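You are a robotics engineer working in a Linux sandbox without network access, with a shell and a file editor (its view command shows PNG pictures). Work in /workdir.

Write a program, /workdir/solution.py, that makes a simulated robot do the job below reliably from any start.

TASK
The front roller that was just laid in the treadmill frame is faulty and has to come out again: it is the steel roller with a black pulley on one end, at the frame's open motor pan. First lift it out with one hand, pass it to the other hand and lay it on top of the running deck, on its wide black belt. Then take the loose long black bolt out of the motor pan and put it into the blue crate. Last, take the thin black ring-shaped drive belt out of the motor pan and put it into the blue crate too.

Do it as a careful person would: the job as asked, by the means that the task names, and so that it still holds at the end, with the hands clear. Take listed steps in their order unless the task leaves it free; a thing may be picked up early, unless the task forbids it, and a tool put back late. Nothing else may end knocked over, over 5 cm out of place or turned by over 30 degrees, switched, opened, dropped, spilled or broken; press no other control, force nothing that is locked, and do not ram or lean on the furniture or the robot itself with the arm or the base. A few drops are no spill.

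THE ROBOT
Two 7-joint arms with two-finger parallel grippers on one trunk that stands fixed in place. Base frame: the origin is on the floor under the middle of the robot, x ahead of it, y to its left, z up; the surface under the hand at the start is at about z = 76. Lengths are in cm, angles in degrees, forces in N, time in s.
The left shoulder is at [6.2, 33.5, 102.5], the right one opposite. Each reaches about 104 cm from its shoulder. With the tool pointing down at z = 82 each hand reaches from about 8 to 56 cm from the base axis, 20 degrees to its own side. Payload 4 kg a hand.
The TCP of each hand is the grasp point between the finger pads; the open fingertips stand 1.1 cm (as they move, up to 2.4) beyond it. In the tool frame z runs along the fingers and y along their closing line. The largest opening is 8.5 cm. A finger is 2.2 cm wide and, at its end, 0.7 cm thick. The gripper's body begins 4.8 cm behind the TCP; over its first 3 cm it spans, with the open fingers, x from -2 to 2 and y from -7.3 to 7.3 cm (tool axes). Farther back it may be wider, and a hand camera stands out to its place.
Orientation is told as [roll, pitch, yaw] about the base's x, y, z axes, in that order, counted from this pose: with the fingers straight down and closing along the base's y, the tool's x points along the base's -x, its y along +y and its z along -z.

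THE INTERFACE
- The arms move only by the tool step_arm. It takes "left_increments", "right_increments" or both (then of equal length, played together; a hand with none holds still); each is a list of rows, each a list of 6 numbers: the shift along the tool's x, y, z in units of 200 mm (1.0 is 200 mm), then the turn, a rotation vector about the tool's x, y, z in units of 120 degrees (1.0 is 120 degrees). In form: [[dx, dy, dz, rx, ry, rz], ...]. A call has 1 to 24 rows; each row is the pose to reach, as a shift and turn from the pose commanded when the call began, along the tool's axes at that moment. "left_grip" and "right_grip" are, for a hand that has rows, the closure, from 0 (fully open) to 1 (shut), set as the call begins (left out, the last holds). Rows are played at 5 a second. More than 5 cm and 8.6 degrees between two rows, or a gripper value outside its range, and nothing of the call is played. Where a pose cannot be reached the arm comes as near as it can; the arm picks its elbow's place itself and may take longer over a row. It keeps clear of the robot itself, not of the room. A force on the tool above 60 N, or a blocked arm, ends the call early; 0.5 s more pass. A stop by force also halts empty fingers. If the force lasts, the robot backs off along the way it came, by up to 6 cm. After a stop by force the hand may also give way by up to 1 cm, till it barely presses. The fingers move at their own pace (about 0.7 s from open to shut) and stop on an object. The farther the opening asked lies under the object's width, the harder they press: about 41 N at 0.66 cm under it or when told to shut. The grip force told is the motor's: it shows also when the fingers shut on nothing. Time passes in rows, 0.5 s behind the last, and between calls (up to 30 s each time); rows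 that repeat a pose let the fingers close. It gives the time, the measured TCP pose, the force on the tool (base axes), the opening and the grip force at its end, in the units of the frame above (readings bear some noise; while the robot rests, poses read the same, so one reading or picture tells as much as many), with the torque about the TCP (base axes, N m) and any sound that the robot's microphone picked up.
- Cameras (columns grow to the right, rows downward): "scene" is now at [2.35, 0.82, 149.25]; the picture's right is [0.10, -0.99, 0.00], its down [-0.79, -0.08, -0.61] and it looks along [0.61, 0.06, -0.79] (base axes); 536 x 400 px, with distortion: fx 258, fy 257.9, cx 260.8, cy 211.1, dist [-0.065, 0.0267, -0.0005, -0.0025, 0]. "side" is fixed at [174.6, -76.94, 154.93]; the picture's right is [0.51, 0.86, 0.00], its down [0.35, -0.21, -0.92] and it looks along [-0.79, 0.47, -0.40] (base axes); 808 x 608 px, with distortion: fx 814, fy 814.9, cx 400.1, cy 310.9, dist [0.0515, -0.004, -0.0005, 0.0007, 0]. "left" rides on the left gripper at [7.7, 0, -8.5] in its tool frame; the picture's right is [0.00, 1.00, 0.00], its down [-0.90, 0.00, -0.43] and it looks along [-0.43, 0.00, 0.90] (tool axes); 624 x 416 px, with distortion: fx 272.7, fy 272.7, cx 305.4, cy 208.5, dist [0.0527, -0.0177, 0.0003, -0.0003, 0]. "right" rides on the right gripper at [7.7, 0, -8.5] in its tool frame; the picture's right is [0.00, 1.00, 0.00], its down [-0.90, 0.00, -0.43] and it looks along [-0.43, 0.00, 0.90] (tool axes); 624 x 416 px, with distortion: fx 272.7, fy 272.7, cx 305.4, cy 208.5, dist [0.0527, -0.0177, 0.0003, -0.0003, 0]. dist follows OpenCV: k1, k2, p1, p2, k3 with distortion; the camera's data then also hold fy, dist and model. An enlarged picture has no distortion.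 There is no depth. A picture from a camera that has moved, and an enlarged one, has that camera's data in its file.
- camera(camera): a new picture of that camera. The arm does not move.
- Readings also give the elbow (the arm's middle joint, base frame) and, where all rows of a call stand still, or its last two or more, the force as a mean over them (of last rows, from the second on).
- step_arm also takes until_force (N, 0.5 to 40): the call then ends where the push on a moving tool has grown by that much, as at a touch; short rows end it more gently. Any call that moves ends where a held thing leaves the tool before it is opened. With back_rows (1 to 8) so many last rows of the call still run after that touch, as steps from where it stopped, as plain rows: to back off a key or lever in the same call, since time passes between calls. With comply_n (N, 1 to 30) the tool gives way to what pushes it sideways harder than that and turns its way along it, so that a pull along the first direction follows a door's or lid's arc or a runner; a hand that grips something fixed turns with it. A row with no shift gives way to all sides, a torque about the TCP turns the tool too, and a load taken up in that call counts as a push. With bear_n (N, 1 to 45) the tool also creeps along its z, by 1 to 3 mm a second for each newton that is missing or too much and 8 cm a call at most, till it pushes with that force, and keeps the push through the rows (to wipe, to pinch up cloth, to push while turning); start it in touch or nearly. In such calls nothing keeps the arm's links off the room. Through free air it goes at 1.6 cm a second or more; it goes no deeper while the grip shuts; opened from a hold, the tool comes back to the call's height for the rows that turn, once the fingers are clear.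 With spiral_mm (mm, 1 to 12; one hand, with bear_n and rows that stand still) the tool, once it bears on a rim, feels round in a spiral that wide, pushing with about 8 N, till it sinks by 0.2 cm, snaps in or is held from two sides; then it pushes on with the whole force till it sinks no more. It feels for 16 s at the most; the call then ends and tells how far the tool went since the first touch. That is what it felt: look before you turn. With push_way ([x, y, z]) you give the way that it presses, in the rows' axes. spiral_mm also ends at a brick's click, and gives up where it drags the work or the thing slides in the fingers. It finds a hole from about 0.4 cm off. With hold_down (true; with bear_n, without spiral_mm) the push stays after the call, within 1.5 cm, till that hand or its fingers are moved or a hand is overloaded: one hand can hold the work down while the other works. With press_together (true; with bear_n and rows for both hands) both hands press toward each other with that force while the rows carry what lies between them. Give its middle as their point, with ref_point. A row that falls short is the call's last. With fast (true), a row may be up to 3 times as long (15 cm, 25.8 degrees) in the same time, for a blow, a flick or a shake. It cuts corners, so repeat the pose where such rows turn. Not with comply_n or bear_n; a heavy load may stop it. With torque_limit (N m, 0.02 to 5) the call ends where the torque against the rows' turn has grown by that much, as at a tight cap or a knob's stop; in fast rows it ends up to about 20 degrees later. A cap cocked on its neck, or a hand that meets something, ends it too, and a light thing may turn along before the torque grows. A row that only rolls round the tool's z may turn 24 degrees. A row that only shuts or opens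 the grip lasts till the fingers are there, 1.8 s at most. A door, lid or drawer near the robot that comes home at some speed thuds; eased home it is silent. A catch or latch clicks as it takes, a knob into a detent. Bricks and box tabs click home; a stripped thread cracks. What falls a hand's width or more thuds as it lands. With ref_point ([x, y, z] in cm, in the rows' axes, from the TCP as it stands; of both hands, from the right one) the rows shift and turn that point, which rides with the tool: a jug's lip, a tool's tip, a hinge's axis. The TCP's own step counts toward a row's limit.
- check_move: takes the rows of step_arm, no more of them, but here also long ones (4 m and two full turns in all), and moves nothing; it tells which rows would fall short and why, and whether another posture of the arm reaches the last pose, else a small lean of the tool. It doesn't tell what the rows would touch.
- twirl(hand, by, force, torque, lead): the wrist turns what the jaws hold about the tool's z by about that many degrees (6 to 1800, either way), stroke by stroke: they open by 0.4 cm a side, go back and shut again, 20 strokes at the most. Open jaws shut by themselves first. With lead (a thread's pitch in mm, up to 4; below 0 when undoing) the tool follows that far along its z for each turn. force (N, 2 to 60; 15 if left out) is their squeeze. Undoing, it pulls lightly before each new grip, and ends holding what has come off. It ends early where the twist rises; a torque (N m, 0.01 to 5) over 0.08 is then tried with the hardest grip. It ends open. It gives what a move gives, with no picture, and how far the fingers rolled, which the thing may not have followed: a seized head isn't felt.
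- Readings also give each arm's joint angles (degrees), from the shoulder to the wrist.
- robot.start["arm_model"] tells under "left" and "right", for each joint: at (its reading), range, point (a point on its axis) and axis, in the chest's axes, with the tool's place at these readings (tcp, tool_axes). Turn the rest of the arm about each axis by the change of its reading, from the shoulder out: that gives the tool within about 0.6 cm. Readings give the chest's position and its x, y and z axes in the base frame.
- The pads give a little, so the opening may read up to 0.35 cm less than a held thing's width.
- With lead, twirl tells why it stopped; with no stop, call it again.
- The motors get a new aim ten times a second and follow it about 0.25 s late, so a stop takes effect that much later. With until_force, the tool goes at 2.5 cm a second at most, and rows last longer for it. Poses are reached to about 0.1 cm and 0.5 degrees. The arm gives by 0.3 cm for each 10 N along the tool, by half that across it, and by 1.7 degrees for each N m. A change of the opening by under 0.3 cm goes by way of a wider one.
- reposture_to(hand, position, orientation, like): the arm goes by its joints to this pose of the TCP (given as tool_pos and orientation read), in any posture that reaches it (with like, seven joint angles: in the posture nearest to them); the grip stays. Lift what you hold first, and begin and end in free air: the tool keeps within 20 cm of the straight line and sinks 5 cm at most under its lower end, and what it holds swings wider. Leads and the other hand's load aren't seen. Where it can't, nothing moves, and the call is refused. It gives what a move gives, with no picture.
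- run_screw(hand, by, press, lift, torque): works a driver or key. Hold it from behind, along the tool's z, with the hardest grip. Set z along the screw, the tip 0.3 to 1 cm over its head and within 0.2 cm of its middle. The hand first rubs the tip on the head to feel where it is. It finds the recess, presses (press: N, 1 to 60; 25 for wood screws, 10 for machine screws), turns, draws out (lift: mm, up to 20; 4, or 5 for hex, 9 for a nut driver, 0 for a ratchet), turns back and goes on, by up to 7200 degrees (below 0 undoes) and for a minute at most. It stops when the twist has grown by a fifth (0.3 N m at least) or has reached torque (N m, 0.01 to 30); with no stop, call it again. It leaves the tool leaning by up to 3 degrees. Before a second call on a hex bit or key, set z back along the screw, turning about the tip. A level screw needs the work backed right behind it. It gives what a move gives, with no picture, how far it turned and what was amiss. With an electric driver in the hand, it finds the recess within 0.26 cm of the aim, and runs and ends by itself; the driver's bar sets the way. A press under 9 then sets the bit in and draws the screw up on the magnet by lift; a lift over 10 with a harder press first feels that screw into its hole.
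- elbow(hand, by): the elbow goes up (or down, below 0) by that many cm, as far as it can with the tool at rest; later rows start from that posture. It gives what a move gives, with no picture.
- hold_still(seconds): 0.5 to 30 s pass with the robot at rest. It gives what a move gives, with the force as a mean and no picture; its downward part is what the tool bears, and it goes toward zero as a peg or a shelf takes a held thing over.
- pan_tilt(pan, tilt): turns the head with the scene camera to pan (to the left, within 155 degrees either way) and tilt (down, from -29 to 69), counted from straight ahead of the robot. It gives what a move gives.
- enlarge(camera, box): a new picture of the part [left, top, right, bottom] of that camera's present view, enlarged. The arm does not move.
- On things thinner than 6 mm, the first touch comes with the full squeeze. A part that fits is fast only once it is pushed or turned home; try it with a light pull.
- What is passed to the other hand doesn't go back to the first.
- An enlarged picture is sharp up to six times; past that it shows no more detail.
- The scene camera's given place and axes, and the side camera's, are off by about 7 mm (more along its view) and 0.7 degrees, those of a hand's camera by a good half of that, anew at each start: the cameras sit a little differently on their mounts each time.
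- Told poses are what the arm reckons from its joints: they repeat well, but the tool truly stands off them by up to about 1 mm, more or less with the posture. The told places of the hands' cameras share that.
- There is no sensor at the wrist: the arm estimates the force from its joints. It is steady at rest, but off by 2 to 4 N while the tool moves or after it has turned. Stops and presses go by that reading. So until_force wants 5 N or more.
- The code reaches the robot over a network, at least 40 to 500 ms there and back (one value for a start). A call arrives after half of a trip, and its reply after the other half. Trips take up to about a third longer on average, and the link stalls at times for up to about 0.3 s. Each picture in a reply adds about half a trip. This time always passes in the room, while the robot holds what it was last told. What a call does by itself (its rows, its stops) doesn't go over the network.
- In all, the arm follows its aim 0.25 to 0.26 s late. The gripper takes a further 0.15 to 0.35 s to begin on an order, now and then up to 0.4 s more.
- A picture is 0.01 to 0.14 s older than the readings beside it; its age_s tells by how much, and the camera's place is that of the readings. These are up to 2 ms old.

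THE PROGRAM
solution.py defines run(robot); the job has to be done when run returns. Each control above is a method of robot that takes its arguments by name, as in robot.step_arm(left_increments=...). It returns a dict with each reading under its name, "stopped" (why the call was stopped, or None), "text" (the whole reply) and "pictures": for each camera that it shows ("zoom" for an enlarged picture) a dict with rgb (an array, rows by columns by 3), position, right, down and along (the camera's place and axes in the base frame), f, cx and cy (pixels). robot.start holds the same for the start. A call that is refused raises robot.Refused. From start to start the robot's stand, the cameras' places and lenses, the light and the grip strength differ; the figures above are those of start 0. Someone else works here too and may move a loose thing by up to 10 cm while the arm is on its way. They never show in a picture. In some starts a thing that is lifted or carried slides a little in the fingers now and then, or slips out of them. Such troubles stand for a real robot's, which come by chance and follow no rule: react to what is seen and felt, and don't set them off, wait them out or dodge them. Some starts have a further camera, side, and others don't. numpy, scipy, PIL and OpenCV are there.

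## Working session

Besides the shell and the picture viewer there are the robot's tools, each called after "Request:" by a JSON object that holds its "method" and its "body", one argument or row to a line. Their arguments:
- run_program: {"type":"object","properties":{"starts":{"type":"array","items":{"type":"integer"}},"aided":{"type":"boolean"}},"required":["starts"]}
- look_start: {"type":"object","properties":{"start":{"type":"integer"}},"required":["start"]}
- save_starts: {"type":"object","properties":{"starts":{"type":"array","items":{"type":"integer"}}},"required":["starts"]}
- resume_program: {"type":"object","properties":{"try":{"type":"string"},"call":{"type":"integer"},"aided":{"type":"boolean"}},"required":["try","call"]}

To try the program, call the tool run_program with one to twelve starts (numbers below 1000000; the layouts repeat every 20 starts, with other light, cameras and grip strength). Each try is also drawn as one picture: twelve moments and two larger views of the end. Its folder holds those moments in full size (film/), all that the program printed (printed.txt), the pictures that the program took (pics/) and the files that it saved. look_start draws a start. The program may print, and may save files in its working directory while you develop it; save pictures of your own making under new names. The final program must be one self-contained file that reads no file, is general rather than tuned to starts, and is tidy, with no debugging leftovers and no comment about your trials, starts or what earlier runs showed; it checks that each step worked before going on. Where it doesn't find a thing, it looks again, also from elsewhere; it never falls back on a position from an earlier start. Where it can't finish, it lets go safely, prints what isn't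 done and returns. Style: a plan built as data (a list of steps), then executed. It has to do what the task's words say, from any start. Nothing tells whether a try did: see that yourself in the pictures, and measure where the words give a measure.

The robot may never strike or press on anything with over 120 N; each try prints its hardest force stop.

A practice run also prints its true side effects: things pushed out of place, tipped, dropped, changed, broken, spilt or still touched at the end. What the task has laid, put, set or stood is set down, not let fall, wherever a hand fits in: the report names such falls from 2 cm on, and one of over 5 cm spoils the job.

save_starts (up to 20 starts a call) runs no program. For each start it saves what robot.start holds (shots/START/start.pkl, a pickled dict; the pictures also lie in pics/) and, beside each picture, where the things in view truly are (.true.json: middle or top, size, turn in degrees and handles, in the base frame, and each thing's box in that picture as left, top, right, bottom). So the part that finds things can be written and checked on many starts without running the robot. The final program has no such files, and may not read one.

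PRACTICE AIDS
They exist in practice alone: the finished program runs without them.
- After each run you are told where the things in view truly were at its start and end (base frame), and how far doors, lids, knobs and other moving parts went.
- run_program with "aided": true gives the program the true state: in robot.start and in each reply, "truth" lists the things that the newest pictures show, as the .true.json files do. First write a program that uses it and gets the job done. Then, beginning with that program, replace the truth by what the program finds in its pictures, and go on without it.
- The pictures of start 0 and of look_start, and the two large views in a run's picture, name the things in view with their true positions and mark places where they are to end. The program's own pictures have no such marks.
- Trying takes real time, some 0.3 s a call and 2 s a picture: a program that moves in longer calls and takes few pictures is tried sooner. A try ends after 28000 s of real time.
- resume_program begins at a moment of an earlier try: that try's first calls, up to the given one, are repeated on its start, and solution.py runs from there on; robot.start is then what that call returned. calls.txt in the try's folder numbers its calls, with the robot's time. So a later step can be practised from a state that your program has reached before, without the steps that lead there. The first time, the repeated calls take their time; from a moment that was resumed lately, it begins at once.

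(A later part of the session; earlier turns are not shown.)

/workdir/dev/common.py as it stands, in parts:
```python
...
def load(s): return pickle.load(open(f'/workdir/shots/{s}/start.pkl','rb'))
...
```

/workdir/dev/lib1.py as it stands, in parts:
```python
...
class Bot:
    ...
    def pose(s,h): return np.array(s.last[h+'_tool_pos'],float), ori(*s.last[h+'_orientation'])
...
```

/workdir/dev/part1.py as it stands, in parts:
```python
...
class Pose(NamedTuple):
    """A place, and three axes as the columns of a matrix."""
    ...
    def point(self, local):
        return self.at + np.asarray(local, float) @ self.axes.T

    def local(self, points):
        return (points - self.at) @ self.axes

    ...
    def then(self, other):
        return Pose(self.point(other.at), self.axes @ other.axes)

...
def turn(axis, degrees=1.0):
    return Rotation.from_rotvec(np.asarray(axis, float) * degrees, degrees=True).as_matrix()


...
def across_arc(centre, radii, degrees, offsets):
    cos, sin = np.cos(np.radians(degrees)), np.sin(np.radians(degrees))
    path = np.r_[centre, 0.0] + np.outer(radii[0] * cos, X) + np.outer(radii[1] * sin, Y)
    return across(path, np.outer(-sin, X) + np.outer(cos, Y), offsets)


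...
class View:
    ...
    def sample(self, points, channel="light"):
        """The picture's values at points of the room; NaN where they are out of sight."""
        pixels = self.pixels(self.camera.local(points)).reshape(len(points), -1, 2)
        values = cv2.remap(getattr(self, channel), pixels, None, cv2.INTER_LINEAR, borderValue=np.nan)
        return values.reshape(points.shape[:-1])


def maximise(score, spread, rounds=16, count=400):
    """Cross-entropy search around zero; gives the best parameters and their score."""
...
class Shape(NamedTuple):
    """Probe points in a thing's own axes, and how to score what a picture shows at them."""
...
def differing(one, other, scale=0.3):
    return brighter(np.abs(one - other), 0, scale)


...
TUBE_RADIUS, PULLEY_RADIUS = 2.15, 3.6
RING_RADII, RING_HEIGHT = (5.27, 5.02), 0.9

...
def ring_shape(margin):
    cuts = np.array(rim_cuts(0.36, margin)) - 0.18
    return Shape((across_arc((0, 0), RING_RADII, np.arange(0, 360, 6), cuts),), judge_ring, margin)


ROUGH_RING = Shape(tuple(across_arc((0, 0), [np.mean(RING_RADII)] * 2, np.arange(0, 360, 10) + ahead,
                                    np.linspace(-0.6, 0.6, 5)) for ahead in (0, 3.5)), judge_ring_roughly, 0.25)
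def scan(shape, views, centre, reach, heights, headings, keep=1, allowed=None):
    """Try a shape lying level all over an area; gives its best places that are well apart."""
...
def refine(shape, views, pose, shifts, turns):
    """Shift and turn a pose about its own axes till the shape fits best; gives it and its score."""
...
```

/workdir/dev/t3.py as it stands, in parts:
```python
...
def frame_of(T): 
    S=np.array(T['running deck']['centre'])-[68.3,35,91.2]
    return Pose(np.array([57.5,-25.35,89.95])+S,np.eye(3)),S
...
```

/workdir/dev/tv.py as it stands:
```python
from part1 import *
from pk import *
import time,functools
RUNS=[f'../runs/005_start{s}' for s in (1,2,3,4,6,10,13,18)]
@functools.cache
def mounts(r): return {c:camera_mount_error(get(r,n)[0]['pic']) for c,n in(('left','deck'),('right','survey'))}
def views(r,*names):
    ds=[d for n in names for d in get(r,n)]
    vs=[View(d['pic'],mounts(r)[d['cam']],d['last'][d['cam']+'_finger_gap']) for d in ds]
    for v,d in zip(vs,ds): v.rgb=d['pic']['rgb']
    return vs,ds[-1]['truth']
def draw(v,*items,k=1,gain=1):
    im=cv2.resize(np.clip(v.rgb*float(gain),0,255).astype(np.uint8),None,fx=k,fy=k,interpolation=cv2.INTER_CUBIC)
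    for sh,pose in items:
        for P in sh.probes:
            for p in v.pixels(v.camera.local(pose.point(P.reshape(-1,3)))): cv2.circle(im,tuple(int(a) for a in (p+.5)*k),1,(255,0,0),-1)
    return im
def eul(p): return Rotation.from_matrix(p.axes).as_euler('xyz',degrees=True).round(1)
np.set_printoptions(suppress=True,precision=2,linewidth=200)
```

View /workdir/dev/z.png

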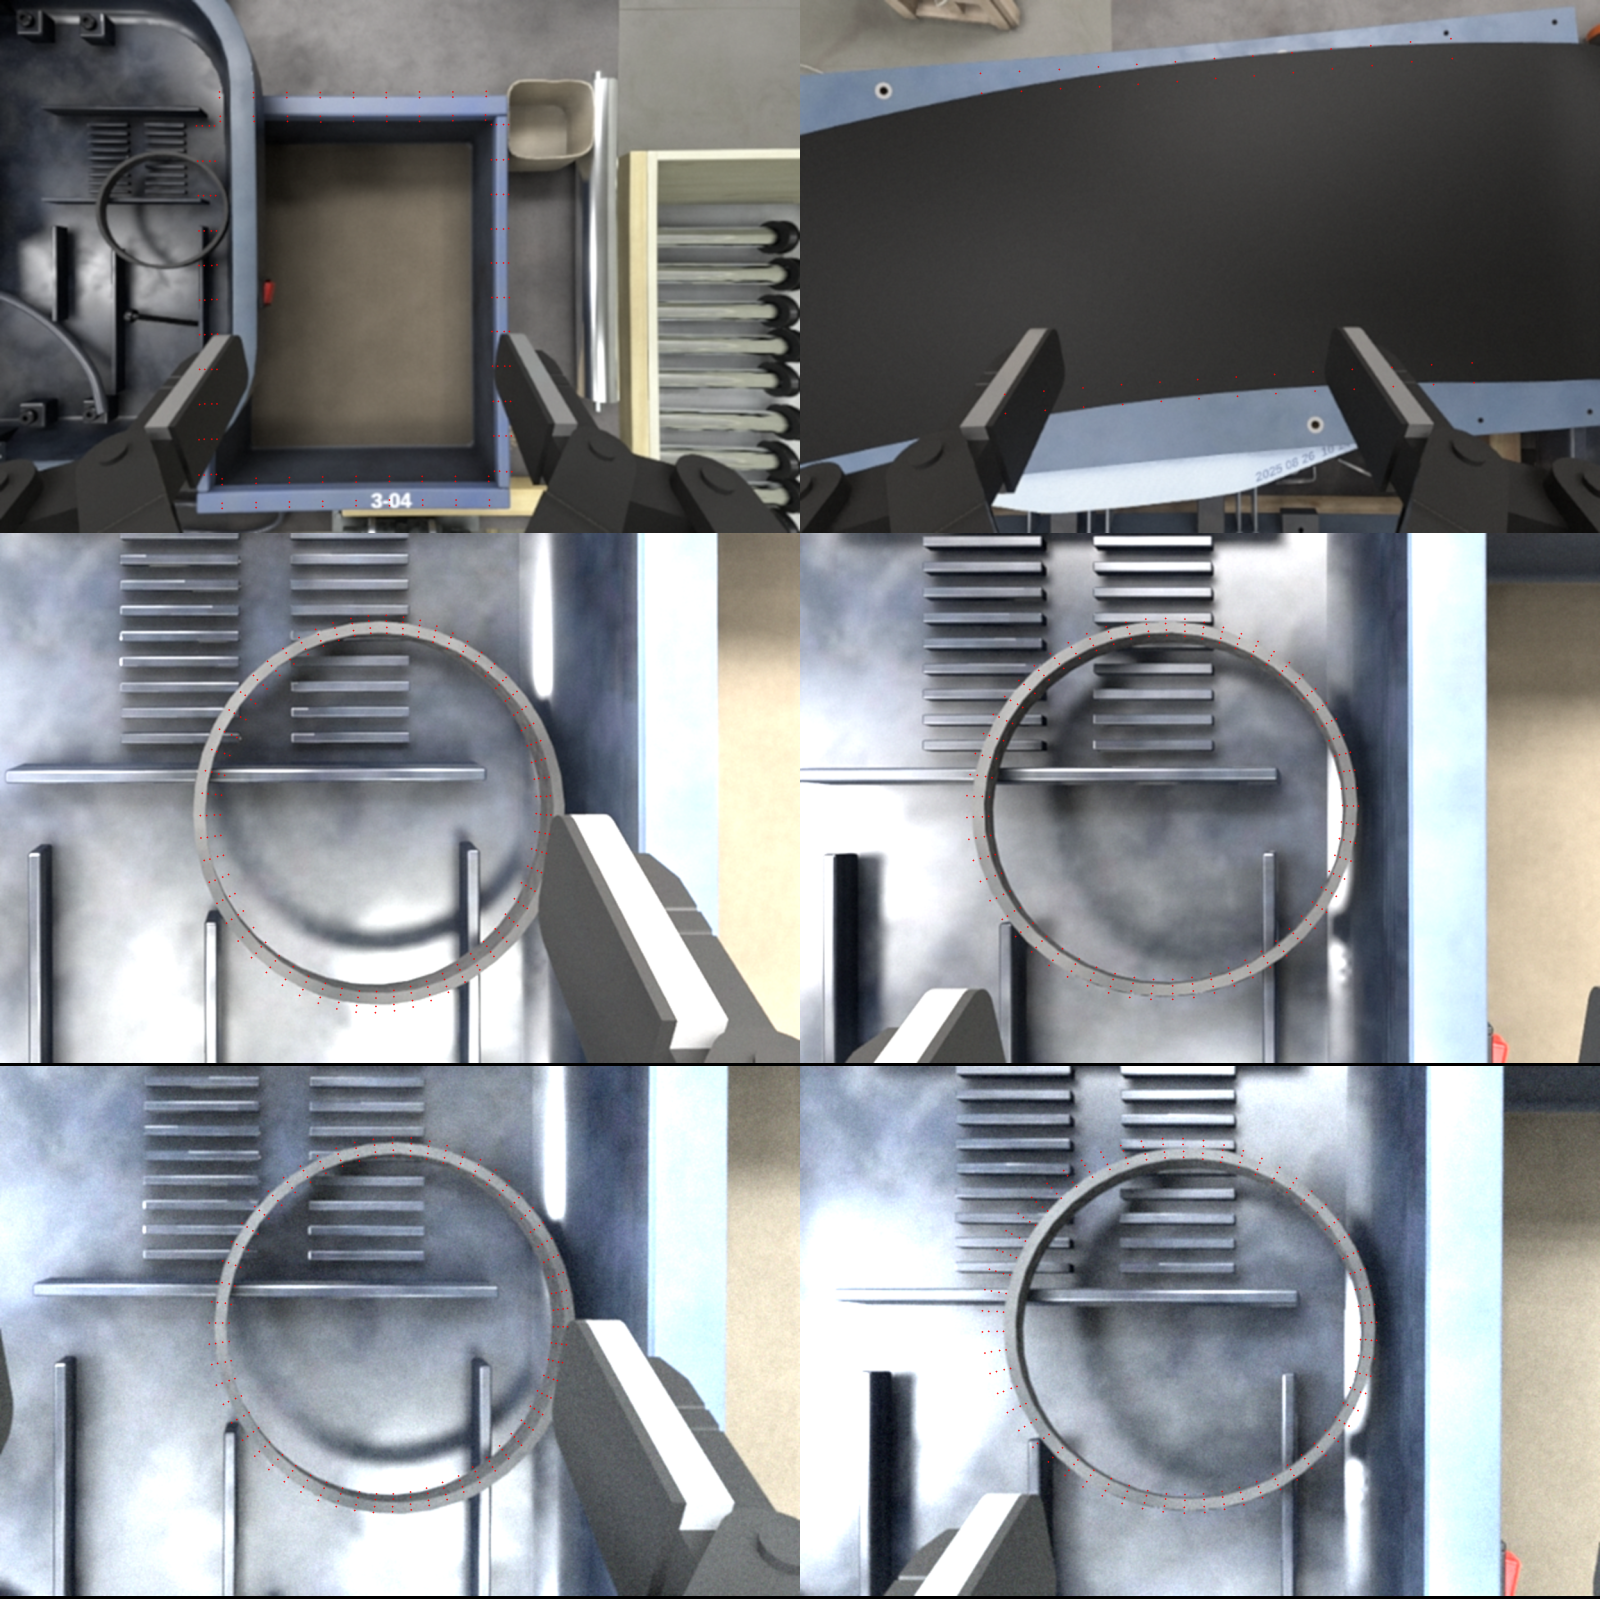

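```bash
cd /workdir/dev; cat > t7.py <<'EOF'
from t3 import *
def fit_ring(vs,pose,margin,spread,wob=None):
    a=np.radians(np.arange(0,360,6)); rad=np.stack([np.cos(a),np.sin(a),0*a],-1)
    modes=np.stack([1+0*a,np.cos(2*a),np.sin(2*a),np.cos(3*a),np.sin(3*a)])
    wob=np.array([5.15,0,0,0,0]) if wob is None else wob
    def score(tr):
        axes=pose.axes@turn(tr[:,3:6]); at=pose.point(tr[:,:3]); r=(wob+tr[:,6:])@modes
        out=np.einsum('nij,aj->ani',axes,rad); mid=at+out*r.T[...,None]; tot=0
        for v in vs:
            d=pose.local(v.camera.at)-rad*5.15; hw=.19+.45*np.abs((d*rad).sum(1)/d[:,2])
            off=np.stack([hw+margin,hw-margin,margin-hw,-margin-hw],1)
            c=v.sample(mid[:,None]+out[:,None]*off[...,None,None])
            tot=tot+differing(c[:,0],c[:,1])+differing(c[:,2],c[:,3])
        return tot/len(vs)/2
    ch,s=maximise(score,spread,rounds=24,count=600)
    return pose.then(Pose(ch[:3],turn(ch[3:6]))),wob+ch[6:],s
for r in RUNS:
    for it in (0,):
        t=time.time(); zs,T=views(r,f'belt{it}'); tr=np.array(T['drive belt']['centre']); fr,S=frame_of(T)
        c=scan(ROUGH_RING,zs,tr,(3,3),fr.at[2]+np.array([-2,-.8]),[0],keep=1)
        a,s0=refine(ROUGH_RING,zs,c[0],[.4,.4,.7],[6,6,0])
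        print('rough',a.at-tr,a.axes[:,2],s0)
        b,w,s=fit_ring(zs,a,.15,[.2,.2,.5,4,4,0]+[.1]*5)
        b,w,s=fit_ring(zs,b,.07,[.05,.05,.2,2,2,0]+[.04]*5,w)
        print('    ring',b.at-tr,b.axes[:,2],np.degrees(np.arccos(b.axes[2,2])).round(1),T['drive belt']['tilt'],w,s,round(time.time()-t,1))
EOF
python3 t7.py
```

```text
rough [-0.14 -0.09 -1.06] [ 0.09 -0.28  0.95] 0.5161364
    ring [-0.34 -0.01 -0.73] [ 0.11 -0.25  0.96] 15.7 9 [ 5.08 -0.12  0.04 -0.05 -0.01] 0.57263565 4.1
rough [ 0.08 -0.04 -1.2 ] [ 0.08 -0.25  0.97] 0.49003556
    ring [-0.06 -0.06 -0.79] [ 0.29 -0.15  0.95] 18.9 9 [ 5.07 -0.1  -0.07 -0.05  0.  ] 0.5809404 4.0
rough [ 0.07  0.06 -0.83] [ 0.15 -0.22  0.97] 0.52559805
    ring [ 0.04  0.14 -0.38] [ 0.05 -0.16  0.99] 9.8 9 [ 5.14  0.05 -0.03  0.02 -0.08] 0.6306203 3.9
rough [-0.32 -0.02 -0.41] [-0.02 -0.23  0.97] 0.53338945
    ring [-0.19 -0.08 -0.55] [-0.11 -0.22  0.97] 14.3 9 [ 5.09 -0.08  0.07  0.13  0.02] 0.5725854 3.3
rough [-0.01  0.   -1.03] [ 0.17 -0.24  0.96] 0.5364435
    ring [-0.28  0.02 -0.23] [ 0.09 -0.13  0.99] 8.9 9 [ 4.98 -0.12  0.02 -0.07  0.02] 0.6510649 3.5
rough [ 0.01 -0.06 -1.22] [ 0.05 -0.23  0.97] 0.485121
    ring [ 0.05 -0.13 -0.7 ] [ 0.24 -0.18  0.95] 17.5 9 [ 5.15 -0.03 -0.07  0.01 -0.  ] 0.5906633 3.4
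rough [ 0.01 -0.27 -1.14] [ 0.1  -0.22  0.97] 0.51923865
    ring [-0.16 -0.24 -0.24] [ 0.11 -0.14  0.98] 10.4 9 [ 4.96 -0.14  0.04 -0.04  0.03] 0.61071956 3.9
rough [-0.08 -0.21 -0.87] [ 0.17 -0.16  0.97] 0.54822206
    ring [-0.37 -0.07 -0.23] [ 0.08 -0.13  0.99] 8.9 9 [ 4.94 -0.12  0.05 -0.05  0.03] 0.63404393 3.7
```

```bash
cd /workdir/dev; sed -i 's/RING_RADII, RING_HEIGHT = (5.27, 5.02), 0.9/RING_RADII, RING_HEIGHT = (5.1, 4.85), 0.9/' part1.py; cat > t8.py <<'EOF'
from t3 import *
def rs(span,step=10,radii=RING_RADII): return Shape(tuple(across_arc((0, 0), radii, np.arange(0, 360, step) + ahead, np.linspace(-span, span, 5)) for ahead in (0, span*5.8)), judge_ring_roughly, 0.25)
for r in RUNS:
    for it in (0,1):
        t=time.time(); zs,T=views(r,f'belt{it}'); tr=np.array(T['drive belt']['centre']); fr,S=frame_of(T)
        c=scan(ROUGH_RING,zs,tr,(3,3),fr.at[2]+np.array([-2,-.8]),[0],keep=2)
        a,s0=refine(ROUGH_RING,zs,c[0],[.4,.4,.7],[6,6,0])
        print(r[-7:],it,T['drive belt']['tilt'],'rough',a.at-tr,a.axes[:,2],s0,refine(ROUGH_RING,zs,c[1],[.4,.4,.7],[6,6,0])[1])
        b,s=refine(rs(.35,5),zs,a,[.15,.15,.3],[3,3,60]); print('          fine',b.at-tr,b.axes[:,2],round(b.heading),s)
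        b,s=refine(ring_shape(.15),zs,a,[.15,.15,.3],[3,3,60]); print('          edge',b.at-tr,b.axes[:,2],round(b.heading),s)
EOF
python3 t8.py
```

```text
_start1 0 9 rough [-0.15 -0.15 -0.45] [ 0.12 -0.29  0.95] 0.51675487 0.4871772
          fine [-0.11 -0.05 -0.12] [ 0.09 -0.14  0.99] -30 0.5746182
          edge [-0.15 -0.12  0.14] [ 0.06 -0.11  0.99] -19 0.55376136
_start1 1 6 rough [ 0.1  -0.17 -0.86] [ 0.21 -0.16  0.97] 0.5327667 0.5322062
          fine [ 0.16 -0.09 -0.2 ] [ 0.2  -0.24  0.95] -57 0.5765008
          edge [ 0.1  -0.04 -0.11] [-0.04 -0.07  1.  ] 60 0.574402
_start2 0 9 rough [ 0.22  0.14 -1.34] [ 0.03 -0.07  1.  ] 0.48497498 0.45117787
          fine [ 0.12  0.01 -0.03] [ 0.09 -0.04  1.  ] -6 0.54566354
          edge [ 0.12 -0.11 -0.35] [-0.08 -0.06  1.  ] 42 0.5164543
_start2 1 9 rough [-0.1  -0.18 -1.21] [ 0.02 -0.18  0.98] 0.48544306 0.20067853
          fine [ 0.07 -0.17  0.03] [ 0.14 -0.22  0.96] -52 0.53340244
          edge [ 0.13 -0.07 -0.3 ] [-0.03 -0.07  1.  ] 51 0.5278938
_start3 0 9 rough [ 0.28  0.4  -1.21] [ 0.17 -0.01  0.98] 0.5304369 0.17616445
          fine [ 0.13  0.11 -0.27] [ 0.07 -0.15  0.99] 56 0.5927663
          edge [ 0.18  0.09 -0.32] [ 0.09 -0.01  1.  ] -141 0.51351243
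_start3 1 9 rough [-0.08  0.2  -0.56] [ 0.01 -0.13  0.99] 0.5410278 0.5380094
          fine [0.04 0.17 0.05] [ 0.02 -0.09  1.  ] -3 0.59843266
          edge [ 0.1   0.13 -0.23] [-0.09 -0.05  0.99] 53 0.5898396
_start4 0 9 rough [-0.18 -0.07 -0.49] [ 0.09 -0.2   0.98] 0.5405139 0.5404966
          fine [-0.15 -0.05 -0.11] [ 0.09 -0.13  0.99] -22 0.5976001
          edge [-0.04 -0.03  0.12] [ 0.1  -0.18  0.98] -61 0.60395014
_start4 1 8 rough [-0.2   0.03 -0.62] [ 0.13 -0.1   0.99] 0.5425591 0.523015
          fine [-0.15 -0.02 -0.12] [ 0.13 -0.09  0.99] -29 0.60426867
          edge [-0.07  0.03  0.17] [ 0.06 -0.14  0.99] 107 0.5890795
_start6 0 9 rough [-0.05 -0.13 -0.44] [ 0.13 -0.28  0.95] 0.5347445 0.49650437
          fine [-0.1  -0.08 -0.2 ] [ 0.12 -0.2   0.97] -36 0.58764213
          edge [-0.14 -0.12  0.15] [ 0.11 -0.13  0.99] -33 0.5816303
_start6 1 9 rough [-0.15 -0.07 -0.91] [-0.1  -0.03  0.99] 0.55255246 0.5538185
          fine [-0.    0.1  -0.25] [-0.03  0.08  1.  ] -12 0.6145171
          edge [-0.2   0.01  0.29] [-0.15  0.05  0.99] -32 0.6574205
start10 0 9 rough [ 0.06 -0.21 -0.31] [ 0.11 -0.28  0.95] 0.49219388 0.47093678
          fine [ 0.06 -0.12 -0.04] [ 0.09 -0.12  0.99] -17 0.5373502
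          edge [-0.08 -0.24 -0.02] [ 0.04 -0.24  0.97] -50 0.51157916
start10 1 9 rough [ 0.02 -0.15 -0.44] [ 0.12 -0.24  0.96] 0.4992243 0.48689175
          fine [ 0.07  0.13 -0.35] [ 0.12 -0.24  0.96] -6 0.55188936
          edge [ 0.14 -0.11 -0.1 ] [-0.03 -0.11  0.99] 61 0.5215502
start13 0 9 rough [-0.   -0.33 -1.38] [ 0.1  -0.19  0.98] 0.52074796 0.51913095
          fine [ 0.14 -0.41 -0.29] [ 0.17 -0.24  0.96] -38 0.5763937
          edge [ 0.22 -0.33 -0.81] [ 0.16 -0.15  0.97] 63 0.5267957
start13 1 9 rough [-0.18 -0.08 -0.74] [-0.09 -0.06  0.99] 0.52475244 0.4972936
          fine [-0.08 -0.09 -0.47] [-0.01 -0.11  0.99] 23 0.57888746
          edge [ 0.11 -0.23 -0.36] [-0.07 -0.06  1.  ] 59 0.57644457
start18 0 9 rough [-0.1  -0.23 -0.35] [ 0.15 -0.2   0.97] 0.54892147 0.5487346
          fine [-0.1  -0.24 -0.06] [ 0.14 -0.16  0.98] -81 0.6003217
          edge [ 0.02 -0.07  0.12] [ 0.11 -0.15  0.98] 116 0.6148994
start18 1 9 rough [-0.26 -0.27 -0.43] [ 0.09 -0.18  0.98] 0.54341197 0.5389754
          fine [-0.13 -0.35 -0.24] [ 0.07 -0.14  0.99] 59 0.6009969
          edge [-0.13 -0.13  0.13] [ 0.04 -0.05  1.  ] 36 0.5950092
```

```bash
cd /workdir; grep -h "TRUE drive belt" runs/005_start6/log.txt; tail -30 runs/007_start4/printed.txt | cut -c1-250; cd dev; python3 - <<'EOF'
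import pickle,numpy as np
for i in range(20):
    s=pickle.load(open(f'../shots/{i}/start.pkl','rb'))
    print(i,s['left_tool_pos'],s['right_tool_pos'],s['left_orientation'],s['right_orientation'],s['chest position'],list(s['pictures']))
print(s.keys()); print({k:v for k,v in s['pictures']['left'].items() if k!='rgb'})
EOF
```

```text
   TRUE drive belt [58.3, -31.0, 88.5] -90.0 9 [86.9, 90.1]
   TRUE drive belt [58.3, -31.0, 88.5] -90.0 9 [86.9, 90.1]
   TRUE drive belt [58.5, -31.1, 88.5] -90.0 9 [86.9, 90.1]
   TRUE drive belt [58.7, -31.0, 95.5] -90.0 9 [93.9, 97.1]
   TRUE drive belt [61.2, -24.7, 88.2] 147.0 9 [86.6, 89.7]
0 [54.2, 4.06, 112.51] [43.91, -44.8, 114.37] [0.0, 0.0, 0.0] [0.0, -0.1, 0.0] [0.01, 0.01, 102.48] ['scene', 'right', 'left', 'side']
1 [54.32, 1.48, 108.25] [32.57, -32.47, 119.03] [0.0, 0.0, 0.0] [0.0, 0.0, 0.0] [-0.02, -0.01, 102.45] ['scene', 'right', 'left', 'side']
2 [54.3, 1.29, 108.23] [35.09, -41.49, 118.81] [0.1, 0.1, 0.0] [0.0, 0.0, 0.0] [0.0, 0.01, 102.48] ['scene', 'right', 'left', 'side']
3 [54.33, 2.38, 108.29] [35.94, -28.64, 114.7] [0.0, -0.1, 0.0] [0.0, 0.0, 0.1] [0.0, -0.01, 102.49] ['scene', 'right', 'left', 'side']
4 [54.33, -0.27, 110.76] [39.83, -36.95, 115.95] [0.0, 0.0, 0.0] [-0.1, 0.0, -0.1] [0.01, 0.0, 102.47] ['scene', 'right', 'left', 'side']
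5 [54.27, -2.89, 108.23] [43.04, -42.72, 114.17] [0.0, 0.0, 0.0] [0.0, 0.0, 0.0] [-0.01, -0.01, 102.48] ['scene', 'right', 'left', 'side']
6 [45.98, 1.41, 118.08] [35.83, -28.84, 120.69] [0.0, 0.1, 0.0] [0.0, 0.0, 0.0] [-0.01, 0.0, 102.48] ['scene', 'right', 'left', 'side']
7 [54.12, 4.28, 111.07] [42.67, -45.95, 112.43] [-0.1, 0.1, -0.1] [-0.1, 0.0, 0.0] [0.0, -0.0, 102.49] ['scene', 'right', 'left', 'side']
8 [45.8, 4.36, 117.34] [40.24, -48.06, 114.47] [0.0, -0.1, 0.0] [0.1, 0.0, 0.0] [0.01, 0.0, 102.47] ['scene', 'right', 'left', 'side']
9 [54.29, 1.71, 108.24] [38.78, -43.62, 116.41] [0.0, 0.1, 0.0] [0.0, 0.0, 0.0] [-0.01, -0.0, 102.49] ['scene', 'right', 'left', 'side']
10 [45.11, 8.78, 108.25] [41.05, -20.75, 111.69] [0.0, 0.0, 0.0] [0.1, 0.1, -0.1] [-0.0, 0.01, 102.49] ['scene', 'right', 'left', 'side']
11 [45.65, 5.47, 115.67] [40.89, -44.65, 116.25] [0.0, 0.0, 0.0] [0.0, 0.0, -0.1] [-0.0, -0.0, 102.48] ['scene', 'right', 'left', 'side']
12 [45.93, 1.76, 115.51] [40.58, -36.16, 112.33] [-0.1, 0.0, 0.0] [0.0, -0.1, 0.0] [0.01, -0.0, 102.47] ['scene', 'right', 'left', 'side']
13 [54.37, -2.03, 108.28] [33.52, -31.5, 120.37] [0.0, -0.2, 0.0] [0.0, 0.0, 0.0] [-0.02, 0.02, 102.48] ['scene', 'right', 'left', 'side']
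14 [37.46, -2.81, 110.71] [40.34, -36.34, 115.72] [-0.1, -0.1, -0.1] [0.1, 0.0, 0.0] [-0.01, -0.01, 102.48] ['scene', 'right', 'left', 'side']
15 [45.96, -1.1, 117.91] [36.54, -40.21, 117.41] [0.0, 0.0, 0.0] [-0.1, 0.2, -0.1] [0.0, -0.0, 102.49] ['scene', 'right', 'left', 'side']
16 [37.47, -3.32, 112.09] [33.24, -31.77, 118.19] [0.0, 0.0, 0.0] [0.0, 0.0, -0.1] [-0.0, -0.01, 102.47] ['scene', 'right', 'left', 'side']
17 [54.15, 4.67, 108.3] [43.46, -45.17, 113.96] [-0.1, 0.0, 0.0] [0.0, 0.0, 0.0] [-0.01, -0.01, 102.49] ['scene', 'right', 'left', 'side']
18 [45.05, 9.13, 111.29] [39.25, -24.05, 117.8] [0.1, -0.1, 0.0] [0.0, 0.0, -0.1] [0.01, 0.01, 102.46] ['scene', 'right', 'left', 'side']
19 [45.78, 4.07, 117.55] [43.83, -44.87, 110.48] [-0.1, 0.0, 0.0] [-0.1, -0.1, 0.0] [0.0, -0.0, 102.48] ['scene', 'right', 'left', 'side']
dict_keys(['stopped', 'text', 't', 'left_tool_pos', 'left_orientation', 'left_contact_force', 'left_wrist_torque', 'left_finger_gap', 'left_grasp_force', 'left_joint angles', 'left_elbow', 'right_tool_pos', 'right_orientation', 'right_contact_force', 'right_wrist_torque', 'right_finger_gap', 'right_grasp_force', 'right_joint angles', 'right_elbow', 'chest position', 'chest axes', 'head pan, tilt', 'pictures', 'arm_model'])
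{'position': array([ 38.11,   4.09, 126.11]), 'right': array([-5.0e-04,  1.0e+00, -1.2e-03]), 'down': array([9.028e-01, 9.000e-04, 4.302e-01]), 'along': array([ 4.302e-01, -9.000e-04, -9.028e-01]), 'f': 272.7, 'cx': 305.4, 'cy': 208.5, 'fy': 272.7, 'dist': array([ 0.0527, -0.0177,  0.0003, -0.0003,  0.    ]), 'model': 'radial', 'age_s': 0.039}
```

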